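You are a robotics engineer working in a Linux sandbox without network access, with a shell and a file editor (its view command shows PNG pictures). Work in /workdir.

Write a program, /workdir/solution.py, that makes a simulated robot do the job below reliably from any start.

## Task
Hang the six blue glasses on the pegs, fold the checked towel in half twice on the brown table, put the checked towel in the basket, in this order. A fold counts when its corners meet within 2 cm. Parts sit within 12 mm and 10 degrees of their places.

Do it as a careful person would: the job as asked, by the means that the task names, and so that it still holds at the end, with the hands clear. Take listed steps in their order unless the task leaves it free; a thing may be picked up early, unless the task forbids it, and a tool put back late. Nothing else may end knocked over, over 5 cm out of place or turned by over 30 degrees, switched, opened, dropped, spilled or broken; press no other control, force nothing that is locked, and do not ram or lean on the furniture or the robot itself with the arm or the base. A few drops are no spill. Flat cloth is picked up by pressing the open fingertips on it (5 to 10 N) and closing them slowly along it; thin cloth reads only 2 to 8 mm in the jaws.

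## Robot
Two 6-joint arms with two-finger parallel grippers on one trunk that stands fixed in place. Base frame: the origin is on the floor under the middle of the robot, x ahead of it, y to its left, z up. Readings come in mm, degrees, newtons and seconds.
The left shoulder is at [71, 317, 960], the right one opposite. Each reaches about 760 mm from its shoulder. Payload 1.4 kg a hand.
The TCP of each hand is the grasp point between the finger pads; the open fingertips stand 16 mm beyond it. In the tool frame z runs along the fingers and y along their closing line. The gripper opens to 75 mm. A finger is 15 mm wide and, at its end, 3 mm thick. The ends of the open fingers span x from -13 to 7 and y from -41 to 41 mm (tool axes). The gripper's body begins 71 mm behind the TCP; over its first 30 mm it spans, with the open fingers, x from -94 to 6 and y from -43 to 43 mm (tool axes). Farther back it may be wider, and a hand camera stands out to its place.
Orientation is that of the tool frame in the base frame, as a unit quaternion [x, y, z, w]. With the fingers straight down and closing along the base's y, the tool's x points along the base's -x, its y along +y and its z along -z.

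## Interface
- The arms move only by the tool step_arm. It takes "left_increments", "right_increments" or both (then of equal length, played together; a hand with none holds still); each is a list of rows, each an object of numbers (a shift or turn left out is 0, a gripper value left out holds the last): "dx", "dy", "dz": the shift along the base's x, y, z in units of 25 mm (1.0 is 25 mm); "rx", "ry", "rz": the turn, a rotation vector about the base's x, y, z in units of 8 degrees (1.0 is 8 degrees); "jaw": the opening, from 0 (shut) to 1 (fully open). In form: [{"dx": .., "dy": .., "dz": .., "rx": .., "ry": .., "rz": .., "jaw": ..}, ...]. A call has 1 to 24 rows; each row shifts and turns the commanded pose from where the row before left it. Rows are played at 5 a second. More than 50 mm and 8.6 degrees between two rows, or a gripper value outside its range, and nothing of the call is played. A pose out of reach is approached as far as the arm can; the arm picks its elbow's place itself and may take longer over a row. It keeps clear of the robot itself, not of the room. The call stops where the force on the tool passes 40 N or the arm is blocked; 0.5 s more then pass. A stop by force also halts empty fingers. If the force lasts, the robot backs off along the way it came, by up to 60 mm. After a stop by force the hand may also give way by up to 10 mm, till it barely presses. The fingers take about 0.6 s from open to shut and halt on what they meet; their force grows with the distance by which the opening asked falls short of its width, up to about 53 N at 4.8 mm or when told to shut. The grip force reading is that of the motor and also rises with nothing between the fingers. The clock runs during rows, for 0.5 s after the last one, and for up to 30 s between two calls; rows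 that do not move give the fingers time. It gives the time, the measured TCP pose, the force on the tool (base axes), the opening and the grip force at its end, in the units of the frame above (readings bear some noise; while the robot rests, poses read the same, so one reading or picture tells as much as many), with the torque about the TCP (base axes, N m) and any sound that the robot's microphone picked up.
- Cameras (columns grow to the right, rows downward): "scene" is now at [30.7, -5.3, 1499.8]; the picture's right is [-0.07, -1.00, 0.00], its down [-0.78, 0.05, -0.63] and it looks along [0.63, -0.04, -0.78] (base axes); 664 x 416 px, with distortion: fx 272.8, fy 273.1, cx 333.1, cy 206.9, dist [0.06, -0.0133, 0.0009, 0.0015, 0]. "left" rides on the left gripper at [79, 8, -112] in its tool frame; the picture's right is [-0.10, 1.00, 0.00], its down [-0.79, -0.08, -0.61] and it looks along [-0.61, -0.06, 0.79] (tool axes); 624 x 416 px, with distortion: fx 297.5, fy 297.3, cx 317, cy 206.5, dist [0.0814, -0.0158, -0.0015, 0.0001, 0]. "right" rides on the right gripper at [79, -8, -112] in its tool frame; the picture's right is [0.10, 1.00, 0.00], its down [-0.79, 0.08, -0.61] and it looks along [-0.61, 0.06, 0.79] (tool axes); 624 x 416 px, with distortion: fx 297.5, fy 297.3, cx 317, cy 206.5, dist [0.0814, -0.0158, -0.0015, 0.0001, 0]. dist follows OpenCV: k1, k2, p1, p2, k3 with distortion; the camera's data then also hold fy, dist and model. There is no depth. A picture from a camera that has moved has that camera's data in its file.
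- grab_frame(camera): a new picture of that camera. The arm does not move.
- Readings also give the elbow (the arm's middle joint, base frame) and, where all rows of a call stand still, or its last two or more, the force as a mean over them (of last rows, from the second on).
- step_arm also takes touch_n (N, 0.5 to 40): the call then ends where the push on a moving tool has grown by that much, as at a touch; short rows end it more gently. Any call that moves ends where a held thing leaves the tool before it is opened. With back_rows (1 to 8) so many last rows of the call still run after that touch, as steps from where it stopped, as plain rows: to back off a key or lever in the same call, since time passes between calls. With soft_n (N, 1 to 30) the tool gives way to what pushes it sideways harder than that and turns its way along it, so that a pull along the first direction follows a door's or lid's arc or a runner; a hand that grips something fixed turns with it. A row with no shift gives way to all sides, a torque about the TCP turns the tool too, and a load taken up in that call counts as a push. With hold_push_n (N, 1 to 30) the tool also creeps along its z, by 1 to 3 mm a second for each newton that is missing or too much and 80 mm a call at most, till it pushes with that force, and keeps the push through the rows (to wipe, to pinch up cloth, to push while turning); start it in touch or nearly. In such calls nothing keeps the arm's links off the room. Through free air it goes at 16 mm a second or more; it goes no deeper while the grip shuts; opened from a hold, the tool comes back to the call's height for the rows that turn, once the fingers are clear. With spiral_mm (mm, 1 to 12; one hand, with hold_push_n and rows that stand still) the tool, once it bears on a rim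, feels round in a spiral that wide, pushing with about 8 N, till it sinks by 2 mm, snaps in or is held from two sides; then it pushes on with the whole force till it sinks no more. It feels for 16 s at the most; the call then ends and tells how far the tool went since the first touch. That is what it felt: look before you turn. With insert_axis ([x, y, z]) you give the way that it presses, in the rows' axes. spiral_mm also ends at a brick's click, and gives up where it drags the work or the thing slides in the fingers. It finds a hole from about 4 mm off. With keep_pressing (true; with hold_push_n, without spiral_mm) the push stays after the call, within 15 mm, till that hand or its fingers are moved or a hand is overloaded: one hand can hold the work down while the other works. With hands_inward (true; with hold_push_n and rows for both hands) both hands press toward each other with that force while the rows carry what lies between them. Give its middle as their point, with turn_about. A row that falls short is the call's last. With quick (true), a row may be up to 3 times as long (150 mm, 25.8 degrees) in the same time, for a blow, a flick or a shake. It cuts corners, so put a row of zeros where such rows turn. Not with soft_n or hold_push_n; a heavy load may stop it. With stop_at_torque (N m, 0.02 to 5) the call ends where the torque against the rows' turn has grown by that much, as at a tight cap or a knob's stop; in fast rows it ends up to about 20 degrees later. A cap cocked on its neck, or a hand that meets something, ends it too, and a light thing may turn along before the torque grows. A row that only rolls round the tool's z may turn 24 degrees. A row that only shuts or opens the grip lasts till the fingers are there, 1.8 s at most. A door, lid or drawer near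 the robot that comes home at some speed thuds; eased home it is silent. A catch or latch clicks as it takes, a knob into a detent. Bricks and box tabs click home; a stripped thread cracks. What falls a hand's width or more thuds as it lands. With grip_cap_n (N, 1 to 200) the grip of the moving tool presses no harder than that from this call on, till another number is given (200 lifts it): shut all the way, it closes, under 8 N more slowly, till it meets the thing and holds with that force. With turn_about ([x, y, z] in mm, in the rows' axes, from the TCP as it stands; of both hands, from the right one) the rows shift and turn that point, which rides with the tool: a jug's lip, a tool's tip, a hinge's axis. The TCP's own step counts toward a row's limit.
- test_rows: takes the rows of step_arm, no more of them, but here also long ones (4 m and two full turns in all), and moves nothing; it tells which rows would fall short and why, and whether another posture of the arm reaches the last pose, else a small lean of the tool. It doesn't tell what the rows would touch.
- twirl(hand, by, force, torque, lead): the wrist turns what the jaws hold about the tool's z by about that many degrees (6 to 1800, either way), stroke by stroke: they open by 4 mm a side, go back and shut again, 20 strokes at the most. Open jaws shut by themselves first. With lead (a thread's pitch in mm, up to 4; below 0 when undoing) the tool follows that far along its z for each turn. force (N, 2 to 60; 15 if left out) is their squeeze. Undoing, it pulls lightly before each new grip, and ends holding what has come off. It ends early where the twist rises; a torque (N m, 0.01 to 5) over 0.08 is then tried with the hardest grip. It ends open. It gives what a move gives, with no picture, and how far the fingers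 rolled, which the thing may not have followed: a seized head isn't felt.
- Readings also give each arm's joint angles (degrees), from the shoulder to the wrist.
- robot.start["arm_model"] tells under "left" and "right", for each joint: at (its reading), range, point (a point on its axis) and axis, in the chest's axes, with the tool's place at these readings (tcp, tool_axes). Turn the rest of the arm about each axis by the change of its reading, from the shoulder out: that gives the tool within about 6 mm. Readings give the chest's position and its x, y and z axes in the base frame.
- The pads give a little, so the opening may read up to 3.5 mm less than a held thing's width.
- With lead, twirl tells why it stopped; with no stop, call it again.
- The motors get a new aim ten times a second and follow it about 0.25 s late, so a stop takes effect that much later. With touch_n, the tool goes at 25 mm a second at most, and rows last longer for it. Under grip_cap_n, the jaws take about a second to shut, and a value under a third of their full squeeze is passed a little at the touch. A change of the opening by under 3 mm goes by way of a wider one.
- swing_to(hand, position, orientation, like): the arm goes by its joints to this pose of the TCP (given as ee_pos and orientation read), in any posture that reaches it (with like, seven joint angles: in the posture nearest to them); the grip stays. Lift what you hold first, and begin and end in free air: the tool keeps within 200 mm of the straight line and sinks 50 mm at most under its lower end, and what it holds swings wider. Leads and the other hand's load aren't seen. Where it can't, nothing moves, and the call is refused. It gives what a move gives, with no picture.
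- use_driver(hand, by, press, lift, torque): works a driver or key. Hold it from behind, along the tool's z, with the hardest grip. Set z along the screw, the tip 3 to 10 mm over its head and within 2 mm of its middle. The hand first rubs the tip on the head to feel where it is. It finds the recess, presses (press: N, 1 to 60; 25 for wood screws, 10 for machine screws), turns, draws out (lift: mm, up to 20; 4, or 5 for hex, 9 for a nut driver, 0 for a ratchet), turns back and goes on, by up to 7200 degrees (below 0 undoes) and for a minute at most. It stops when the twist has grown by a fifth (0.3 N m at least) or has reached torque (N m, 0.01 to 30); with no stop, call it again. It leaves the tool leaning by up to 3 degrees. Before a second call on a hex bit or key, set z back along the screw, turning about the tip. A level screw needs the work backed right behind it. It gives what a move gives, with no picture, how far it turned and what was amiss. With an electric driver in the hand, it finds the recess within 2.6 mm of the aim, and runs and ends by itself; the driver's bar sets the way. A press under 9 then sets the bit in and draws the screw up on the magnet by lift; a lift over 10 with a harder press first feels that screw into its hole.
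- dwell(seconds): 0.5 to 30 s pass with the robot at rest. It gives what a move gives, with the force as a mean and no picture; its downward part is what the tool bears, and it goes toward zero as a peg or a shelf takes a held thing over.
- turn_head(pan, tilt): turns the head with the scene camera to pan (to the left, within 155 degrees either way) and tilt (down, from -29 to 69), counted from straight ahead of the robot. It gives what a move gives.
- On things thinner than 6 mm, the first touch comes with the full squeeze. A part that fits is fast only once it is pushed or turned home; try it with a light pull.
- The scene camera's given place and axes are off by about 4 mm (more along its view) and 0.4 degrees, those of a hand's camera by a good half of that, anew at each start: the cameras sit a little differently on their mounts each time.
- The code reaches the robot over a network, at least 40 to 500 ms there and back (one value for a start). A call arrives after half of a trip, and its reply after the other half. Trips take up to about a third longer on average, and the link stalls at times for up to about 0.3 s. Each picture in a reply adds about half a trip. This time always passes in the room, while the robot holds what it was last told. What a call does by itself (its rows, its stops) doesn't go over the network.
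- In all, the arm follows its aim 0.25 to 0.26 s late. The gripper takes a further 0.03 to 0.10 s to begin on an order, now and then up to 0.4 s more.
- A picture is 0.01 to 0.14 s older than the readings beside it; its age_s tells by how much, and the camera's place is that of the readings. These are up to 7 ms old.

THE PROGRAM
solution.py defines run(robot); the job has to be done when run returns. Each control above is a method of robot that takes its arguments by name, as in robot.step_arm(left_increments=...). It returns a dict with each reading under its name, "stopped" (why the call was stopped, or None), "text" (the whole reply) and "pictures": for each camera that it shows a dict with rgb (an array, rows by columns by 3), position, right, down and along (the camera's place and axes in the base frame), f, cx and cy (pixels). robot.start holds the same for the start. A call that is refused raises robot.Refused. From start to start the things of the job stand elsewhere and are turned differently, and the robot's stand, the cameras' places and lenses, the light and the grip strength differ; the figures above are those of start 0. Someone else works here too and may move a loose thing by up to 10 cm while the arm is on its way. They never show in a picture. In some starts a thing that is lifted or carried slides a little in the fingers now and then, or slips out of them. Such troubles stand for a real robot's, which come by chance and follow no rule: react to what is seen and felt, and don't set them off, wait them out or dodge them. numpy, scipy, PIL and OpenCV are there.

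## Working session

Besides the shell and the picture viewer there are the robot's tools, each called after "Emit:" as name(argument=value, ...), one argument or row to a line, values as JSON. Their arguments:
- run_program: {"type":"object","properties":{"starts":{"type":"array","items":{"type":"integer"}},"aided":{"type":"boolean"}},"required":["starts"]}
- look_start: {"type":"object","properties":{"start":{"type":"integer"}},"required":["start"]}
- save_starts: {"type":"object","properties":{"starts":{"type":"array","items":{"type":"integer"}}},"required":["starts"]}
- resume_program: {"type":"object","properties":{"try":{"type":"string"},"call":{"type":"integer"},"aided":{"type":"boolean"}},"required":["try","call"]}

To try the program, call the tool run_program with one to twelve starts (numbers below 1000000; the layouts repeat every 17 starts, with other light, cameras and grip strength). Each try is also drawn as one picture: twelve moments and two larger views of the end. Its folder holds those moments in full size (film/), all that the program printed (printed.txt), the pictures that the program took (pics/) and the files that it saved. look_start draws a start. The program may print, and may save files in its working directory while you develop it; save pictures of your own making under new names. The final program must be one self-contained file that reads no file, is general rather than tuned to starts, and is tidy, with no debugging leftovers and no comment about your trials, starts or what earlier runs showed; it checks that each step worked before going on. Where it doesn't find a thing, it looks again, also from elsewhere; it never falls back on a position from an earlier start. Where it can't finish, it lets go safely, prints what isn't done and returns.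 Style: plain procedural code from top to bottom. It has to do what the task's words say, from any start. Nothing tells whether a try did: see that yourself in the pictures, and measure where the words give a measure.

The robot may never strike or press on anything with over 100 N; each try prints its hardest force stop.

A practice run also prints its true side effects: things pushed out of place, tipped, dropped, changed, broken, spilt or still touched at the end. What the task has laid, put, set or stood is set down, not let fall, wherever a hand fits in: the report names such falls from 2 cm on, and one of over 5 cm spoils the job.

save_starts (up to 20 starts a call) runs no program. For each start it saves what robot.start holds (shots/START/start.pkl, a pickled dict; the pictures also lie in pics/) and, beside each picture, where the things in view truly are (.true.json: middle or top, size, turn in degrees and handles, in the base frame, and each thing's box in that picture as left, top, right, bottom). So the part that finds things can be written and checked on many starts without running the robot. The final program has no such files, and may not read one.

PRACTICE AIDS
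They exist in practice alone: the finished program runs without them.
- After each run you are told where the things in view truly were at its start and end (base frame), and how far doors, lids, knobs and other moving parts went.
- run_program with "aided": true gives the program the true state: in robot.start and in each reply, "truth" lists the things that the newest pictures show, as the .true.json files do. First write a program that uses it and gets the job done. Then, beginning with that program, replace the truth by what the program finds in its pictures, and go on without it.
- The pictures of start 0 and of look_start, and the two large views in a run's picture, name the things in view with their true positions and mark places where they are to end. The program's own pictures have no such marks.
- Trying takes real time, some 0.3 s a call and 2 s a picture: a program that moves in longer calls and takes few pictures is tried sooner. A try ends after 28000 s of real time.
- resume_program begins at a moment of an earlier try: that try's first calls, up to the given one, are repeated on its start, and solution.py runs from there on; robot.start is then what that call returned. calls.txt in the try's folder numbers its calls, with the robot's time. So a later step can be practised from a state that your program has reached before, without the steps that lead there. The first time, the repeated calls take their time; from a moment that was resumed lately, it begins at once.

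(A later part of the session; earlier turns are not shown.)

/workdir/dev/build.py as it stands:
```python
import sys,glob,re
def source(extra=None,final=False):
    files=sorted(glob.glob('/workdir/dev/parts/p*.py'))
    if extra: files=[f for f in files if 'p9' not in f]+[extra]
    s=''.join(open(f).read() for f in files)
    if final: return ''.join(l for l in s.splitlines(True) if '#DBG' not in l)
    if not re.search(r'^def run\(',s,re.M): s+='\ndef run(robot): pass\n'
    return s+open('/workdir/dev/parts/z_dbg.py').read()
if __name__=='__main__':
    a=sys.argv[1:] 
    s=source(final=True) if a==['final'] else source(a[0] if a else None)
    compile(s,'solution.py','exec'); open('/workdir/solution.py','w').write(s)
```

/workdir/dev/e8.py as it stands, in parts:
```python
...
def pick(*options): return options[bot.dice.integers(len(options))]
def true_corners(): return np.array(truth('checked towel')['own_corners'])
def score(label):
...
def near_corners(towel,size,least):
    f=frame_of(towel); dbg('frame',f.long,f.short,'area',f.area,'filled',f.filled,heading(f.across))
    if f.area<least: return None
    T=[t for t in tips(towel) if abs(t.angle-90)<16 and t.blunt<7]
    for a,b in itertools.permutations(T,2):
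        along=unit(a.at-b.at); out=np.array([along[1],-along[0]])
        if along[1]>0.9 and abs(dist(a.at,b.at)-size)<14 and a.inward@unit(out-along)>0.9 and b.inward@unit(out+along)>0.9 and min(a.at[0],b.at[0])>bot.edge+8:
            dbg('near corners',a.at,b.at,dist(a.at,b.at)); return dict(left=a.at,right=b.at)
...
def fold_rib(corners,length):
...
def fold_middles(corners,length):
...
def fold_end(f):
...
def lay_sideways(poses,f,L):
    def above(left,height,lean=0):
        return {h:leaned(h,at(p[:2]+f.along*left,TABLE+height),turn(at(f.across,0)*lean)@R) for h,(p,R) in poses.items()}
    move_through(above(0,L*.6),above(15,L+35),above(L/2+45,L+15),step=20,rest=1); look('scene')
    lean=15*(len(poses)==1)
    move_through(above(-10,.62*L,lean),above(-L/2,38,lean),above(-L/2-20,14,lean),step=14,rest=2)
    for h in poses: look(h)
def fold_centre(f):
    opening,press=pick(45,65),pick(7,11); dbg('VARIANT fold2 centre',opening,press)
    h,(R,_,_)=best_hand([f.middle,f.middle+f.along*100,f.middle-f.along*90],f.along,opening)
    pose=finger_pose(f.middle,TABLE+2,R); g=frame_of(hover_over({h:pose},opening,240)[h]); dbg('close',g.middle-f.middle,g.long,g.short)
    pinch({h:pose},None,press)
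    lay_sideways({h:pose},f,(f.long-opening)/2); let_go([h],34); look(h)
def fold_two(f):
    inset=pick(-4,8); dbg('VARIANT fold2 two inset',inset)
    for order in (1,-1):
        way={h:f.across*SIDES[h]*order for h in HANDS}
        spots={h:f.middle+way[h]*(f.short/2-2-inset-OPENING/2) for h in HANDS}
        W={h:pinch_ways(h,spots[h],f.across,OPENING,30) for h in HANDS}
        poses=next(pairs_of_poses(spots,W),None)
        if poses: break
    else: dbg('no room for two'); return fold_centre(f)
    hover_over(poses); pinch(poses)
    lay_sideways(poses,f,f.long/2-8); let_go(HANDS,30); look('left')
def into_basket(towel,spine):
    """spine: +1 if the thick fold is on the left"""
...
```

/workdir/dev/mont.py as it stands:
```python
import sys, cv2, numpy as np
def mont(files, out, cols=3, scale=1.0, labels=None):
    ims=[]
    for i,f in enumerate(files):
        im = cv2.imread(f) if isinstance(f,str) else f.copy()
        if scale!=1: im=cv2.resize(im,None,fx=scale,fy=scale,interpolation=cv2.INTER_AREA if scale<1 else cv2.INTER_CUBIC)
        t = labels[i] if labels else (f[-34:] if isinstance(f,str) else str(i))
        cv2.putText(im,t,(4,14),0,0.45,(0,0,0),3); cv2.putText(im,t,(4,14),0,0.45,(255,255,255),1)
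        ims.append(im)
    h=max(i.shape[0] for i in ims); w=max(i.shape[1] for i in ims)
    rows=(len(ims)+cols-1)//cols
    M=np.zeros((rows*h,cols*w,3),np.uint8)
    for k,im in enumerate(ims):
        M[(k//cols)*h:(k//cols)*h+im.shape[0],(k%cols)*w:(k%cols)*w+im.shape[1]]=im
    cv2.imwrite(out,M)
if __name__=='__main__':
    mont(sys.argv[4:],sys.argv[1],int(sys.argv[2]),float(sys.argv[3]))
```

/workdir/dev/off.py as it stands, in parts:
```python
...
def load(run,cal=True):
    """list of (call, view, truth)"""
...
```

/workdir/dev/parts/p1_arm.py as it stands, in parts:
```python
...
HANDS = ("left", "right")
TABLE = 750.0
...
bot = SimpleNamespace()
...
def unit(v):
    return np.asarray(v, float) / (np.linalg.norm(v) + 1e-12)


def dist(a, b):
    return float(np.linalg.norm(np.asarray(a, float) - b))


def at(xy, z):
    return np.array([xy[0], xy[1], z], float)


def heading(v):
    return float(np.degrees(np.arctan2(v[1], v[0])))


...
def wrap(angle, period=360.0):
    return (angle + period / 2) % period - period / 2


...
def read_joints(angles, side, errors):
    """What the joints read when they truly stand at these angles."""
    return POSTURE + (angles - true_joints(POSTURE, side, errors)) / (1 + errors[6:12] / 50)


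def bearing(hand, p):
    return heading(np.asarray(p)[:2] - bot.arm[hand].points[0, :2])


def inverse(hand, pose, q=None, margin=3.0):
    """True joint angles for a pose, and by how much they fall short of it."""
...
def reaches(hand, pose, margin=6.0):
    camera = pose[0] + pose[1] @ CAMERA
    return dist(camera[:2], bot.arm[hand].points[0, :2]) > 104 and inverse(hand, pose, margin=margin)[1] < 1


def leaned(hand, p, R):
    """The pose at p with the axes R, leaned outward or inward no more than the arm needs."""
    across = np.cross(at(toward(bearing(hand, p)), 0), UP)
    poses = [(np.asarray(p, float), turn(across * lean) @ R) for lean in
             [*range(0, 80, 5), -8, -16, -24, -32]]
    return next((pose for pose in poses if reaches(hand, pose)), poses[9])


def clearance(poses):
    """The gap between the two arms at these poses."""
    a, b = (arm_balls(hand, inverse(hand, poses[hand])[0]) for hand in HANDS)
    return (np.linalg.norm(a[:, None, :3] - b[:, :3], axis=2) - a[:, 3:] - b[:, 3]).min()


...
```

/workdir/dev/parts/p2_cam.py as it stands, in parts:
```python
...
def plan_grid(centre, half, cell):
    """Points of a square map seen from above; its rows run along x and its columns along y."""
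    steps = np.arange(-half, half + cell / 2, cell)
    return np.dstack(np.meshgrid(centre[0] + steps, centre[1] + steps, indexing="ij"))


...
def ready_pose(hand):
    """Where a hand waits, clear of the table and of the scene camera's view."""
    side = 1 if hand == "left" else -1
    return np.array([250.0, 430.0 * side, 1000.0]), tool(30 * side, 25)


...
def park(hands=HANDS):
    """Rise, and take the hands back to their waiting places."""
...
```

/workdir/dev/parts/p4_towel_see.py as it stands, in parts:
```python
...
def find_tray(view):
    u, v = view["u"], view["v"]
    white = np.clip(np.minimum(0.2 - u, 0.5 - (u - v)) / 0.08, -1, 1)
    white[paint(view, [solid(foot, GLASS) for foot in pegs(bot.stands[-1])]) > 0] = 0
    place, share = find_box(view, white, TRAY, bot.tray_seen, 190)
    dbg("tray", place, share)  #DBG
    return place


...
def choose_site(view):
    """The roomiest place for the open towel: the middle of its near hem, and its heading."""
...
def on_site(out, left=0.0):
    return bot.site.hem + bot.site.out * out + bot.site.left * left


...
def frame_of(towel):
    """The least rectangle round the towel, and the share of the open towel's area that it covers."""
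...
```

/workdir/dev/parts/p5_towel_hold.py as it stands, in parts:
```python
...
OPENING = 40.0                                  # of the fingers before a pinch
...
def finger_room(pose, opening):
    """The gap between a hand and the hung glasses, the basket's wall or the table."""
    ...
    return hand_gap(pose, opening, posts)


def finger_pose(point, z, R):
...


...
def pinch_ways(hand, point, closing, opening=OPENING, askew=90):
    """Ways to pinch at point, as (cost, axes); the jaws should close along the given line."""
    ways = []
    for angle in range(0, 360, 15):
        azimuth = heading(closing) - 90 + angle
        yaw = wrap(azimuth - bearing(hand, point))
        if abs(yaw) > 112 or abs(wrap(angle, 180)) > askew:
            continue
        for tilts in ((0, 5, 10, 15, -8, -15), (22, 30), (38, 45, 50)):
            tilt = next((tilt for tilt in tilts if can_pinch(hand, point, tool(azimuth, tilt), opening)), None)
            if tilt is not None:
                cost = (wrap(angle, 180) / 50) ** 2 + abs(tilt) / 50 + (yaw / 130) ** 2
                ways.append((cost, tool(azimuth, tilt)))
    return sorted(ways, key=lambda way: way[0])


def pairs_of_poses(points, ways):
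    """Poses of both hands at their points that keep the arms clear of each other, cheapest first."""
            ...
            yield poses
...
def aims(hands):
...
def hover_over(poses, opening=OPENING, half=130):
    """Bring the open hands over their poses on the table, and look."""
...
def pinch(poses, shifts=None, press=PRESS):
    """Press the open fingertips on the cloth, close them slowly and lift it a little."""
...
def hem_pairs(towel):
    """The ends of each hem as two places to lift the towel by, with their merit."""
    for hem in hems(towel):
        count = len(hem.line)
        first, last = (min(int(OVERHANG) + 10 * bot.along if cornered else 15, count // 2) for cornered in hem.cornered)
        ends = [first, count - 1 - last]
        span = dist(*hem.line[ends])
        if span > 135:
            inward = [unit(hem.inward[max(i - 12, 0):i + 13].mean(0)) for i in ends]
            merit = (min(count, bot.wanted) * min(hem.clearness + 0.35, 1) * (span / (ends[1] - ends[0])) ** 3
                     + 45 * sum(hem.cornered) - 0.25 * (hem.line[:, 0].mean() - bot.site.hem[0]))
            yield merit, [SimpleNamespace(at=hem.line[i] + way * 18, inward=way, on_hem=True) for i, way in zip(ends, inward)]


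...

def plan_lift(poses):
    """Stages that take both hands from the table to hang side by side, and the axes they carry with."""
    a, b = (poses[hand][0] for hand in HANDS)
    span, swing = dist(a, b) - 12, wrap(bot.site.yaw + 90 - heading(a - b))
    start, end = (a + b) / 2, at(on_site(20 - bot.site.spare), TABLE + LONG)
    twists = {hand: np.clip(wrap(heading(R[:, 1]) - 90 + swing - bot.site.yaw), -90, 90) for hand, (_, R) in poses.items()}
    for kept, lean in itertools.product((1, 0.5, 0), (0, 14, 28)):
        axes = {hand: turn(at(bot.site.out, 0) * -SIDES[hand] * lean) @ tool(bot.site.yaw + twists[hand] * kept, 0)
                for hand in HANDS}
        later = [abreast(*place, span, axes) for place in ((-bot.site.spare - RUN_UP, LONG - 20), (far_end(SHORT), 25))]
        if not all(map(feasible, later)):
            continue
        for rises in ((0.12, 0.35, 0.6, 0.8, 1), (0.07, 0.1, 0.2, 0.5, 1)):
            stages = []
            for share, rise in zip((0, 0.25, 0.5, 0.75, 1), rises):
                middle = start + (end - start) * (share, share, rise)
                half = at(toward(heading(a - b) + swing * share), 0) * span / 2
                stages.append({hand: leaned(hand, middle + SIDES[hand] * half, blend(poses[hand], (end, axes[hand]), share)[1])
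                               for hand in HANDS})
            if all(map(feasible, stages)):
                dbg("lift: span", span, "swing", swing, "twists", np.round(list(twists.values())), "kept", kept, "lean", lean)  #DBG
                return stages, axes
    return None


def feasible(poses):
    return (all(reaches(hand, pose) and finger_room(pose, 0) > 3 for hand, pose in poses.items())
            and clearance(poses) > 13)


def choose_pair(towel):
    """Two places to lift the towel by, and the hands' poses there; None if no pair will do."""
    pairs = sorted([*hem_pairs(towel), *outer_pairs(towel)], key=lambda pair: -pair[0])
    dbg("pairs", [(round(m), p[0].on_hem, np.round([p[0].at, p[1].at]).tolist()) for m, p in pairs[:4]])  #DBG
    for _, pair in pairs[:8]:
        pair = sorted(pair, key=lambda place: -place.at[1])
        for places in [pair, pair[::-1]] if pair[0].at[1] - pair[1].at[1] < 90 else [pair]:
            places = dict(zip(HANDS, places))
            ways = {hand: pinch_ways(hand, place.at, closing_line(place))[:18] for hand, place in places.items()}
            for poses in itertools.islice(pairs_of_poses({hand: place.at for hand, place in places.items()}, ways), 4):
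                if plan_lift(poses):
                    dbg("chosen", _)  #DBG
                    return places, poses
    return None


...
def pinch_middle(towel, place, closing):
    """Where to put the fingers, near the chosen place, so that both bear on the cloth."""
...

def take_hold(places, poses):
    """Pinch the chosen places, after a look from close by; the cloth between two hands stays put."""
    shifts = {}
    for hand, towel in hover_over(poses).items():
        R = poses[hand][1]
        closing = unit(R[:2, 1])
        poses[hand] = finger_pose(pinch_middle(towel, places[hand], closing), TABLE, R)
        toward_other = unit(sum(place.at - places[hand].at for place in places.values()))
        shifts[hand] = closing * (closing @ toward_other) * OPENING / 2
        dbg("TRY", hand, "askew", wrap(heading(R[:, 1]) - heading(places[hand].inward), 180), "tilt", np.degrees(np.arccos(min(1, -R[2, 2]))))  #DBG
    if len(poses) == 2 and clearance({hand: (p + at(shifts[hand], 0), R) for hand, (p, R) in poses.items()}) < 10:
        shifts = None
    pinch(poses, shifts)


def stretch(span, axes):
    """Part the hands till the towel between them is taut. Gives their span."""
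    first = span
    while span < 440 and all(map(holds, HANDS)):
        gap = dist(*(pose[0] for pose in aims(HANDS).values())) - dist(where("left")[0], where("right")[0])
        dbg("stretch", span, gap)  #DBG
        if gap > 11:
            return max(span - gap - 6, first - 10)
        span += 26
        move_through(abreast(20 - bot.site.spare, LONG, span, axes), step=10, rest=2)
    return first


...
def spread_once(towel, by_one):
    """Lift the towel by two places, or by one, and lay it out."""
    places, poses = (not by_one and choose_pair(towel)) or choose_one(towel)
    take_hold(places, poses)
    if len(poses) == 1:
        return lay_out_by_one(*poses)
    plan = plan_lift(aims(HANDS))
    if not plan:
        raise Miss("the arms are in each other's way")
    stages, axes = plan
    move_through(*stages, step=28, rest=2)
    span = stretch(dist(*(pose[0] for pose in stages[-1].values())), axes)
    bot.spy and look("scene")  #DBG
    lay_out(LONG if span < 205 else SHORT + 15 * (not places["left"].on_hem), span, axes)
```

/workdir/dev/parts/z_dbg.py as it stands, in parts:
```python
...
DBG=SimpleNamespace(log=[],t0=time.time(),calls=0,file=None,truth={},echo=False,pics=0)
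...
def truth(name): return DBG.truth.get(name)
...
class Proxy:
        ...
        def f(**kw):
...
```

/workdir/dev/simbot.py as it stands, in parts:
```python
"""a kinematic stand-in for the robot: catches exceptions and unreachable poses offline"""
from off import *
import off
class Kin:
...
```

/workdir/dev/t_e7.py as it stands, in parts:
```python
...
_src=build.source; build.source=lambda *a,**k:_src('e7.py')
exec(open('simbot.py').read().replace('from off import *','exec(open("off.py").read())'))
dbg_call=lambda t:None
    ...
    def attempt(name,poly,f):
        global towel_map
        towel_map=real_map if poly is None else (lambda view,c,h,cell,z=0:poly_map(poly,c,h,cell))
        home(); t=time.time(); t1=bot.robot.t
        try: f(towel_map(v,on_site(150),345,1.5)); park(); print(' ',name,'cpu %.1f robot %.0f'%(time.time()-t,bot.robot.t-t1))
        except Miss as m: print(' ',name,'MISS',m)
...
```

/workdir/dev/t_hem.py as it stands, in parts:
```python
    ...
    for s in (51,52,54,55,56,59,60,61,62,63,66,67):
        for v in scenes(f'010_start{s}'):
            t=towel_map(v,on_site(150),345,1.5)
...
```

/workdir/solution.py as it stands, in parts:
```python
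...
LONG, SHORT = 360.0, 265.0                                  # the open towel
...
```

View /workdir/dev/m1.png

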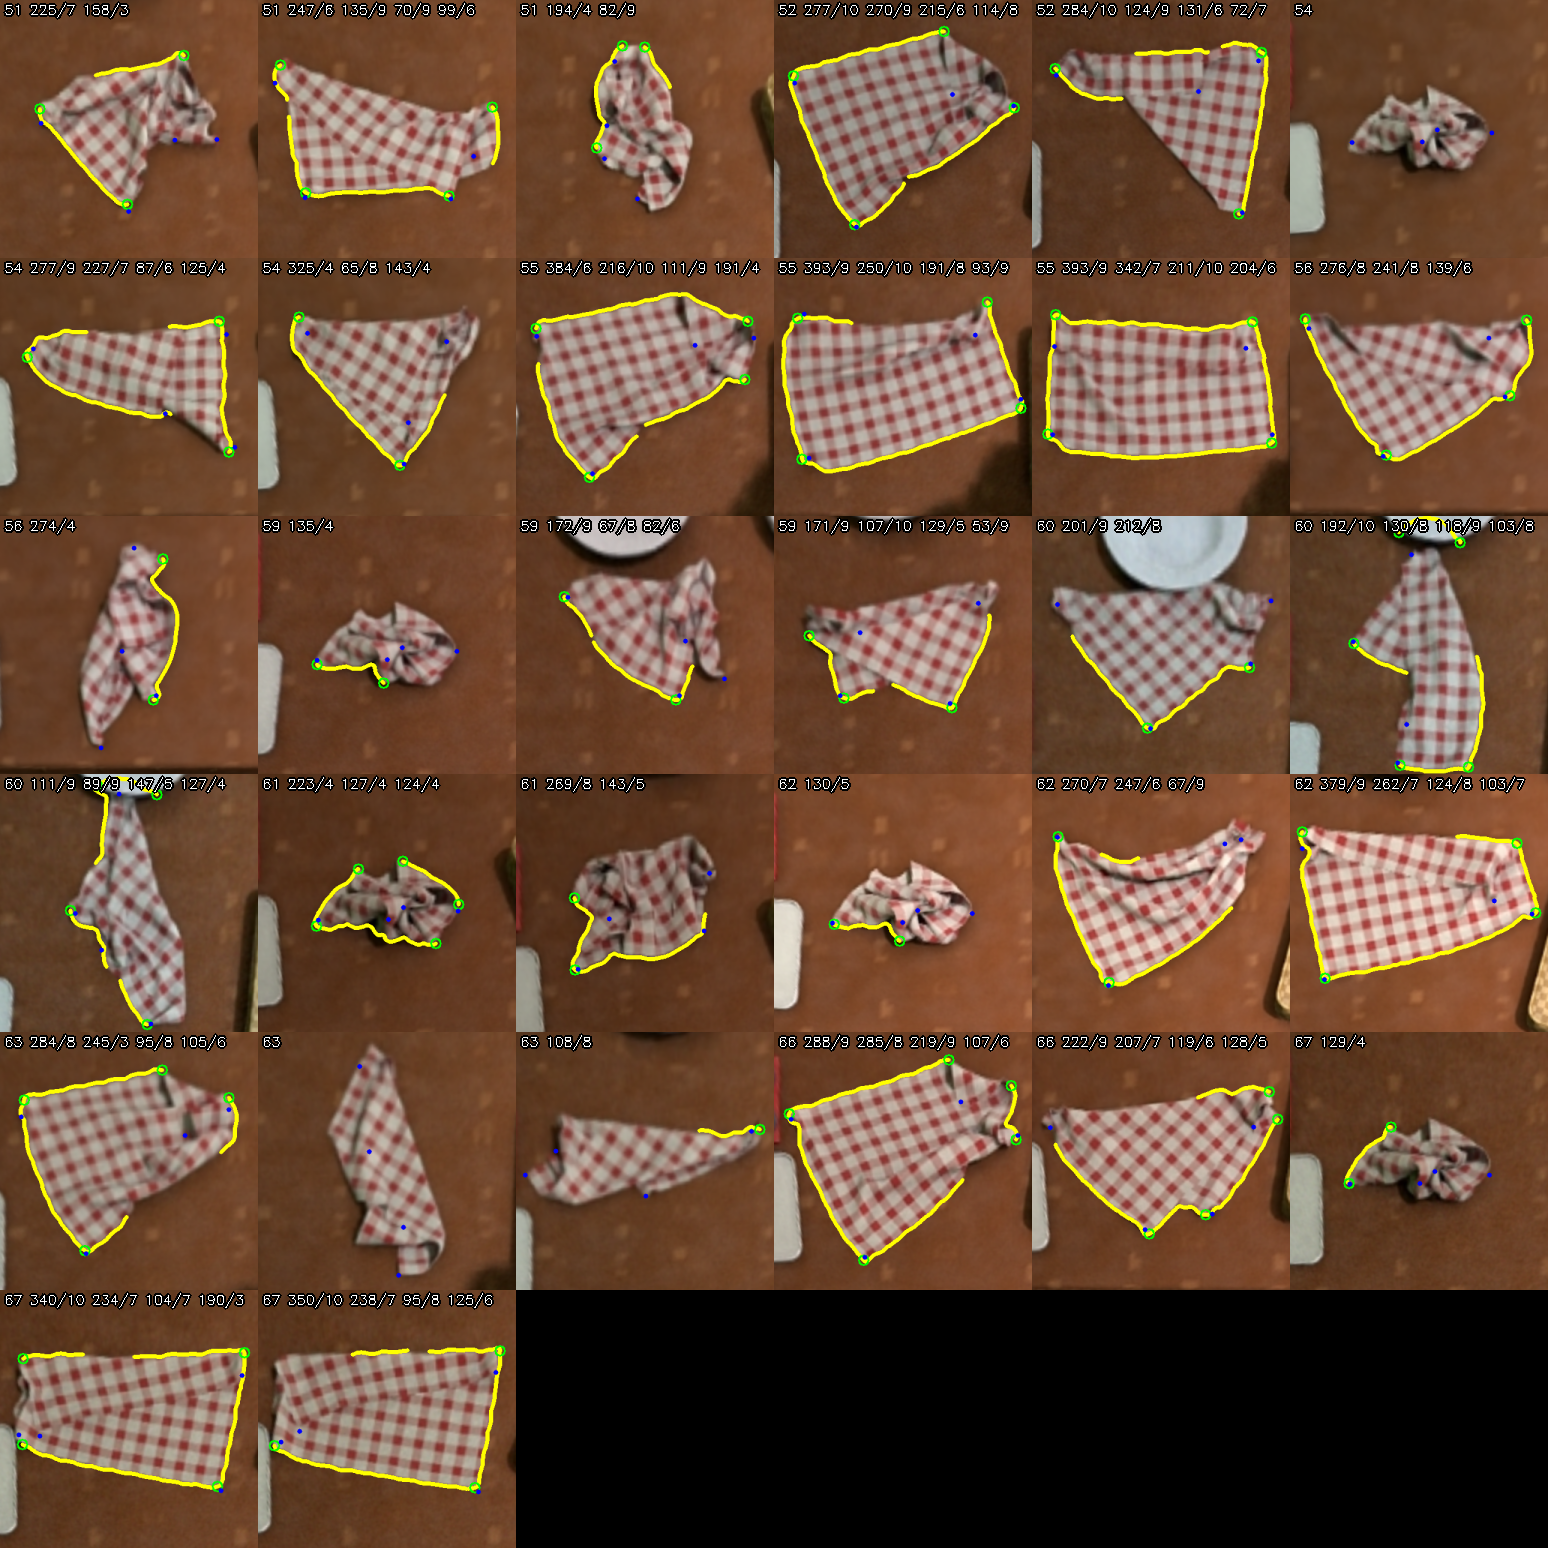

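```bash
cd /workdir/dev; sed -i 's/        if span > 135:/        if span > 135 and hem.clearness > 0.5 and frame_of(towel).area > 0.3:/' parts/p5_towel_hold.py
cat > t_e8.py <<'E'
import build,sys
_src=build.source; build.source=lambda *a,**k:_src('e8.py')
exec(open('simbot.py').read().replace('from off import *','exec(open("off.py").read())'))
dbg_call=lambda t:None
real_map=towel_map
def poly_map(poly,centre,half,cell):
    g=plan_grid(centre,half,cell); m=np.zeros(g.shape[:2],np.uint8); cv2.fillPoly(m,[(((np.array(poly)-g[0,0])/cell)[:,::-1]).round().astype(np.int32)],1)
    d=ndi.distance_transform_edt(m)*cell
    return SimpleNamespace(grid=g,cell=cell,mask=m>0,unknown=np.zeros(m.shape,bool),dye=0.4*np.cos(2*np.pi*(d-18)/36))
def rect(a0,a1,b0,b1): return [on_site(a0,b0),on_site(a1,b0),on_site(a1,b1),on_site(a0,b1)]
def dbg(*a):
    if a[0] in('SHORT','site','chosen','lift: span','tilts','no room for two') or str(a[0]).startswith('VAR'): print('    ',*[np.round(x,1) if isinstance(x,float) else x for x in a])
for s in map(int,sys.argv[1:]):
    V=load(f'010_start{s}'); c=pickle.load(open(f'/workdir/runs/010_start{s}/mark_glasses.pkl','rb'))
    sc=[v for v in V if v['name']=='scene' and v['call']>c[0]]; v=sc[0]
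    bot.tray_seen=c[1]['tray_seen']; bot.stands=c[1]['stands']; bot.tray=None; print('==',s); choose_site(v)
    bot.dice=np.random.default_rng(s); bot.spy=False; bot.robot=Kin({}); _look=look; look=lambda c:v
    bot.along=0; bot.wanted=LONG
    def home():
        for h in HANDS:
            a=bot.arm[h]; a.goal=inverse(h,ready_pose(h))[0]; a.sent=read_joints(a.goal,0,a.errors); a.aim=ready_pose(h); a.unsure=False
    def attempt(name,poly,f):
        global towel_map
        towel_map=real_map if poly is None else (lambda view,c,h,cell,z=0:poly_map(poly,c,h,cell))
        if poly is not None: DBG.truth['checked towel']=dict(own_corners=[[*p,751+i] for i,p in zip((0,2,3,1),poly)],centre=np.mean(poly,0),lies_open=1,top_z=0)
        home(); t=time.time(); t1=bot.robot.t
        try: f(towel_map(v,on_site(150),345,1.5)); park(); print(' ',name,'cpu %.1f robot %.0f'%(time.time()-t,bot.robot.t-t1))
        except Miss as m: print(' ',name,'MISS',m)
    attempt('crumple',None,lambda t:spread_once(t,False))
    v=sc[1]; attempt('second',None,lambda t:spread_once(t,False))
    X=rect(0,LONG,-140,140); Y=rect(0,SHORT,-188,188)
    attempt('X->Y',X,lambda t:spread_once(t,False))
    attempt('Xr',X,lambda t:fold_rib(near_corners(t,SHORT,.7),LONG))
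    attempt('Yr',Y,lambda t:fold_rib(near_corners(t,LONG,.7),SHORT))
    attempt('Ym',Y,lambda t:fold_middles(near_corners(t,LONG,.7),SHORT))
    for P in (rect(0,140,-188,188),rect(0,188,-140,140)):
        attempt('end',P,lambda t:fold_end(frame_of(t)))
        attempt('centre',P,lambda t:fold_centre(frame_of(t)))
    attempt('two',P,lambda t:fold_two(frame_of(t)))
    attempt('b1',rect(0,140,-188,0),lambda t:into_basket(t,1))
    look=_look; towel_map=real_map
E
(python3 t_e8.py 51 60 > /tmp/a.txt 2>&1 &) ; python3 t_e8.py 55 61 >/tmp/b.txt 2>&1; sleep 5; cat /tmp/a.txt /tmp/b.txt | cut -c1-170 | uniq | head -150
```

```text
== 51
     site 323.0 [359.  95.] 0 30.4
     lift: span 155.0 swing -0.8 twists [23. -9.] kept 1 lean 0
     chosen 68.9
     lift: span 141.0 swing -0.9 twists [23. -9.] kept 1 lean 0
  crumple cpu 1.5 robot 48
     lift: span 194.0 swing 2.4 twists [-30. -14.] kept 1 lean 14
     chosen 103.3
     lift: span 160.6 swing -2.0 twists [-35. -18.] kept 1 lean 0
  second cpu 1.7 robot 47
     lift: span 265.3 swing 88.7 twists [59. 90.] kept 1 lean 0
     chosen 418.9
  X->Y MISS the arms are in each other's way
     VARIANT fold1 rib over 55 press 3 opening 30 length 376.0
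     tilts [0, 38] [-90, 90]
  Xr cpu 0.4 robot 38
     VARIANT fold1 rib over 42 press 0 opening 40 length 280.0
     tilts [0, 0] [-90, 90]
  Yr cpu 0.4 robot 34
     VARIANT fold1 middles 40
     tilts [0, 5] [-90, 90]
  Ym cpu 0.3 robot 29
     VARIANT fold2 end inset -4 press 3
  end cpu 0.2 robot 28
     VARIANT fold2 centre 65 11
  centre cpu 0.2 robot 27
     VARIANT fold2 end inset 8 press 3
  end cpu 0.2 robot 26
     VARIANT fold2 centre 65 7
  centre cpu 0.2 robot 26
     VARIANT fold2 two inset -4
CLEARANCE -9.97347958542403 [array([527. , 211.5, 896.5]), array([377. , 201. , 896.5])]
CLEARANCE 3.823461475287715 [array([527.,  15., 854.]), array([377. ,   4.5, 854. ])]
  two cpu 0.5 robot 30
     VARIANT basket inset -7 spine 1 187.5 139.5 1.0
  b1 cpu 0.2 robot 29
== 60
     site 188.0 [410.6  90. ] -2 18.3
     lift: span 155.5 swing -0.7 twists [25. -8.] kept 1 lean 0
     chosen 65.2
     lift: span 141.5 swing -1.3 twists [24. -8.] kept 1 lean 0
  crumple cpu 1.4 robot 48
     lift: span 120.8 swing 46.4 twists [50. 90.] kept 1 lean 14
     chosen 207.2
  second MISS the arms are in each other's way
     lift: span 264.1 swing 89.2 twists [75. 90.] kept 1 lean 0
     chosen 412.6
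     lift: span 243.5 swing 92.4 twists [ 78. -90.] kept 0.5 lean 0
  X->Y cpu 4.5 robot 46
     VARIANT fold1 rib over 55 press 0 opening 40 length 376.0
     tilts [0, 22] [88, 88]
  Xr cpu 0.5 robot 36
     VARIANT fold1 rib over 55 press 3 opening 30 length 280.0
     tilts [0, 0] [-92, 88]
  Yr cpu 0.4 robot 35
     VARIANT fold1 middles 55
     tilts [0, 22] [-92, 88]
  Ym cpu 0.3 robot 29
     VARIANT fold2 end inset 8 press 3
  end cpu 0.2 robot 28
     VARIANT fold2 centre 65 11
  centre cpu 0.2 robot 27
     VARIANT fold2 end inset 8 press 0
  end cpu 0.2 robot 26
     VARIANT fold2 centre 65 11
  centre cpu 0.2 robot 26
     VARIANT fold2 two inset -4
  two cpu 0.5 robot 30
     VARIANT basket inset -7 spine 1 189.0 141.1 1.0
  b1 cpu 0.2 robot 28
== 55
     site 260.0 [320. -50.] 0 14.4
     lift: span 161.1 swing -3.9 twists [23. 23.] kept 1 lean 0
     chosen 82.5
  crumple MISS the arms are in each other's way
     lift: span 255.6 swing -2.7 twists [-51.  60.] kept 1 lean 14
     chosen 313.9
     lift: span 235.1 swing -3.5 twists [-52.  60.] kept 1 lean 0
  second cpu 1.3 robot 41
     lift: span 266.8 swing 89.7 twists [90. 90.] kept 0 lean 0
     chosen 418.9
     lift: span 265.6 swing 88.7 twists [89. 90.] kept 0 lean 0
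  X->Y cpu 1.7 robot 41
     VARIANT fold1 rib over 55 press 3 opening 30 length 376.0
     tilts [38, 0] [-90, 90]
  Xr cpu 0.4 robot 37
     VARIANT fold1 rib over 42 press 0 opening 40 length 280.0
     tilts [0, 0] [-90, 90]
  Yr cpu 0.4 robot 34
     VARIANT fold1 middles 55
     tilts [0, 0] [-90, 90]
  Ym cpu 0.3 robot 28
     VARIANT fold2 end inset -4 press 3
  end cpu 0.2 robot 30
     VARIANT fold2 centre 45 11
  centre cpu 0.2 robot 28
     VARIANT fold2 end inset -4 press 3
  end cpu 0.2 robot 27
     VARIANT fold2 centre 65 11
  centre cpu 0.2 robot 26
     VARIANT fold2 two inset 8
  two cpu 0.6 robot 32
     VARIANT basket inset -7 spine 1 187.5 139.5 1.0
  b1 cpu 0.2 robot 27
== 61
     site 314.0 [369.7  25. ] 6 -5.4
     lift: span 160.4 swing 5.2 twists [29. -2.] kept 1 lean 0
     chosen 67.0
     lift: span 146.4 swing 5.2 twists [29. -2.] kept 1 lean 0
  crumple cpu 1.4 robot 47
     lift: span 159.3 swing 4.5 twists [23. -7.] kept 1 lean 0
     chosen 68.3
     lift: span 145.3 swing 4.4 twists [23. -7.] kept 1 lean 0
  second cpu 1.4 robot 47
     lift: span 267.5 swing 89.2 twists [74. 90.] kept 1 lean 0
     chosen 412.7
  X->Y MISS the arms are in each other's way
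     VARIANT fold1 rib over 42 press 0 opening 30 length 376.0
     tilts [0, 22] [-84, -264]
  Xr cpu 0.4 robot 37
     VARIANT fold1 rib over 55 press 3 opening 30 length 280.0
     tilts [0, 0] [-84, -264]
  Yr cpu 0.4 robot 35
     VARIANT fold1 middles 55
     tilts [0, 5] [-84, -264]
  Ym cpu 0.3 robot 29
     VARIANT fold2 end inset 8 press 3
  end cpu 0.2 robot 28
     VARIANT fold2 centre 65 11
  centre cpu 0.2 robot 29
     VARIANT fold2 end inset -4 press 0
     SHORT left [470.2 -87.5 784. ] 5.5 [ 45.1  70.2  35.5  58.2 106.9  48.7]
     SHORT left [470.2 -87.5 796. ] 6.5 [ 45.1  68.8  35.5  59.2 106.9  48.6]
  end cpu 0.2 robot 26
     VARIANT fold2 centre 65 7
  centre cpu 0.2 robot 28
     VARIANT fold2 two inset 8
  two cpu 0.6 robot 29
     VARIANT basket inset 8 spine 1 189.7 140.2 1.0
  b1 cpu 0.2 robot 28
```

```bash
cd /workdir/dev; python3 - <<'E'
p='parts/p5_towel_hold.py'; s=open(p).read()
def rep(a,b):
    global s
    assert a in s,a
    s=s.replace(a,b)
rep("abs(tilt) / 50 + (yaw","(tilt / 45) ** 2 + (yaw")
rep('''def plan_lift(poses):
    """Stages that take both hands from the table to hang side by side, and the axes they carry with."""
    a, b = (poses[hand][0] for hand in HANDS)
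    span, swing = dist(a, b) - 12, wrap(bot.site.yaw + 90 - heading(a - b))
    start, end = (a + b) / 2, at(on_site(20 - bot.site.spare), TABLE + LONG)
    twists = {hand: np.clip(wrap(heading(R[:, 1]) - 90 + swing - bot.site.yaw), -90, 90) for hand, (_, R) in poses.items()}
''','''def pinch_shifts(places, poses):
    """How the hands shift while they pinch a hem, so that the part of it between them stays put."""
    shifts = {}
    for hand, (_, R) in poses.items():
        closing, toward_other = unit(R[:2, 1]), unit(sum(place.at - places[hand].at for place in places.values()))
        shifts[hand] = closing * (closing @ toward_other) * OPENING / 2 * places[hand].on_hem
    return shifts


def plan_lift(poses, on_hem, gap):
    """Stages that take both hands from the table to hang side by side, and the axes they carry with."""
    def feasible(stage):
        return clearance(stage) > gap and all(reaches(hand, pose, 3 + gap / 5) and finger_room(pose, 0) > gap - 12
                                              for hand, pose in stage.items())

    a, b = (poses[hand][0] for hand in HANDS)
    span, swing = max(dist(a, b) - 8, 0 if on_hem else 185), wrap(bot.site.yaw + 90 - heading(a - b))
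    start, end = (a + b) / 2, at(on_site(20 - bot.site.spare), TABLE + LONG)
    twists = {hand: np.clip(bearing(hand, p) + wrap(heading(R[:, 1]) - 90 - bearing(hand, p)) + swing - bot.site.yaw, -90, 90)
              for hand, (p, R) in poses.items()}
''')
rep('''def feasible(poses):
    return (all(reaches(hand, pose) and finger_room(pose, 0) > 3 for hand, pose in poses.items())
            and clearance(poses) > 13)


''','')
rep('''                if plan_lift(poses):
''','''                shifts = pinch_shifts(places, poses)
                shut = {hand: (p + at(shifts[hand], 0), R) for hand, (p, R) in poses.items()}
                if clearance(shut) > 16 and plan_lift(shut, pair[0].on_hem, 20):
''')
i=s.index("def take_hold"); j=s.index("def stretch")
s=s[:i]+'''def take_hold(places, poses):
    """Pinch the chosen places, after a look from close by."""
    for hand, towel in hover_over(poses).items():
        R = poses[hand][1]
        poses[hand] = finger_pose(pinch_middle(towel, places[hand], unit(R[:2, 1])), TABLE, R)
        dbg("TRY", hand, "askew", wrap(heading(R[:, 1]) - heading(places[hand].inward), 180), "tilt", np.degrees(np.arccos(min(1, -R[2, 2]))))  #DBG
    pinch(poses, pinch_shifts(places, poses))


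'''+s[j:]
rep("plan = plan_lift(aims(HANDS))",'plan = plan_lift(aims(HANDS), places["left"].on_hem, 9)')
rep("span += 26","span += 32")
open(p,'w').write(s)
p='e8.py'; s=open(p).read()
rep("lay_sideways(poses,f,f.long/2-8)","lay_sideways(poses,f,f.long/2-8)")
rep("    for order in (1,-1):\n","    for order in (-1,1):\n")
rep("poses=next(pairs_of_poses(spots,W),None)","poses=next((P for P in pairs_of_poses(spots,W) if all(clearance({h:leaned(h,at(p[:2]+f.along*l,TABLE+z),R) for h,(p,R) in P.items()})>12 for l,z in((111,150),(0,170),(-10,80),(-90,14),(-90,104)))),None)")
open(p,'w').write(s)
E
(python3 t_e8.py 51 60 > /tmp/a.txt 2>&1 &) ; python3 t_e8.py 55 61 >/tmp/b.txt 2>&1; sleep 5; cat /tmp/a.txt /tmp/b.txt | cut -c1-170 | grep -v 'VARIANT\|end cpu\|centre cpu\|b1\|chosen'; python3 build.py e8.py
```

```text
== 51
     site 323.0 [359.  95.] 0 30.4
     lift: span 185 swing -0.8 twists [23. -9.] kept 1 lean 0
     lift: span 185 swing -0.9 twists [23. -9.] kept 1 lean 0
  crumple cpu 1.4 robot 42
     lift: span 199.1 swing 2.5 twists [-30.   2.] kept 1 lean 14
     lift: span 199.1 swing 2.5 twists [-30.   2.] kept 1 lean 14
  second cpu 1.6 robot 43
     lift: span 251.4 swing 88.6 twists [44. 90.] kept 0.5 lean 0
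     lift: span 251.4 swing 88.6 twists [44. 90.] kept 1 lean 0
  X->Y cpu 2.0 robot 41
     tilts [22, 22] [-90, 90]
  Xr cpu 0.5 robot 37
     tilts [0, 0] [-90, 90]
  Yr cpu 0.4 robot 34
     tilts [0, 5] [-90, 90]
  Ym cpu 0.3 robot 29
  two cpu 0.5 robot 29
== 60
     site 188.0 [410.6  90. ] -2 18.3
     lift: span 185 swing -0.7 twists [25. -8.] kept 1 lean 0
     lift: span 185 swing -1.3 twists [24. -8.] kept 1 lean 0
  crumple cpu 1.3 robot 42
     lift: span 111.1 swing 45.9 twists [50. 90.] kept 1 lean 14
     lift: span 106.8 swing 45.3 twists [49. 90.] kept 1 lean 14
  second cpu 2.3 robot 49
     lift: span 246.9 swing 90.2 twists [76. 90.] kept 1 lean 0
     lift: span 247.5 swing 92.4 twists [78. 90.] kept 1 lean 0
  X->Y cpu 4.2 robot 44
     tilts [0, 22] [88, 88]
  Xr cpu 0.5 robot 36
     tilts [0, 0] [-92, 88]
  Yr cpu 0.4 robot 35
     tilts [0, 22] [-92, 88]
  Ym cpu 0.4 robot 29
  two cpu 0.5 robot 29
== 55
     site 260.0 [320. -50.] 0 14.4
     lift: span 185 swing -3.9 twists [23. 23.] kept 1 lean 0
     lift: span 185 swing -2.8 twists [24. 24.] kept 1 lean 0
  crumple cpu 1.2 robot 42
     lift: span 241.1 swing -3.2 twists [-37.  60.] kept 1 lean 28
     lift: span 233.0 swing -2.8 twists [-37.  60.] kept 1 lean 0
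  second cpu 2.3 robot 40
     lift: span 270.6 swing -88.7 twists [-90. -89.] kept 1 lean 0
     lift: span 270.6 swing -88.7 twists [-90. -89.] kept 1 lean 0
  X->Y cpu 4.4 robot 42
     tilts [22, 22] [-90, 90]
  Xr cpu 0.4 robot 37
     tilts [0, 0] [-90, 90]
  Yr cpu 0.4 robot 34
     tilts [0, 0] [-90, 90]
  Ym cpu 0.3 robot 28
  two cpu 1.0 robot 32
== 61
     site 314.0 [369.7  25. ] 6 -5.4
     lift: span 185 swing 5.2 twists [29. -2.] kept 1 lean 0
     lift: span 185 swing 5.2 twists [29. -2.] kept 1 lean 0
  crumple cpu 1.3 robot 42
     lift: span 185 swing 19.3 twists [38. 90.] kept 0.5 lean 14
     lift: span 185 swing 14.8 twists [33. 90.] kept 1 lean 0
  second cpu 3.1 robot 45
     lift: span 264.7 swing 88.2 twists [73. 90.] kept 0 lean 0
     lift: span 262.2 swing 89.0 twists [74. 90.] kept 1 lean 0
  X->Y cpu 1.9 robot 42
     tilts [0, 22] [-84, -264]
  Xr cpu 0.5 robot 37
     tilts [0, 0] [-84, -264]
  Yr cpu 0.4 robot 35
     tilts [0, 5] [-84, -264]
  Ym cpu 0.3 robot 29
     SHORT left [470.2 -87.5 784. ] 5.5 [ 45.1  70.2  35.5  58.2 106.9  48.7]
     SHORT left [470.2 -87.5 796. ] 6.5 [ 45.1  68.8  35.5  59.2 106.9  48.6]
  two cpu 0.6 robot 30
```

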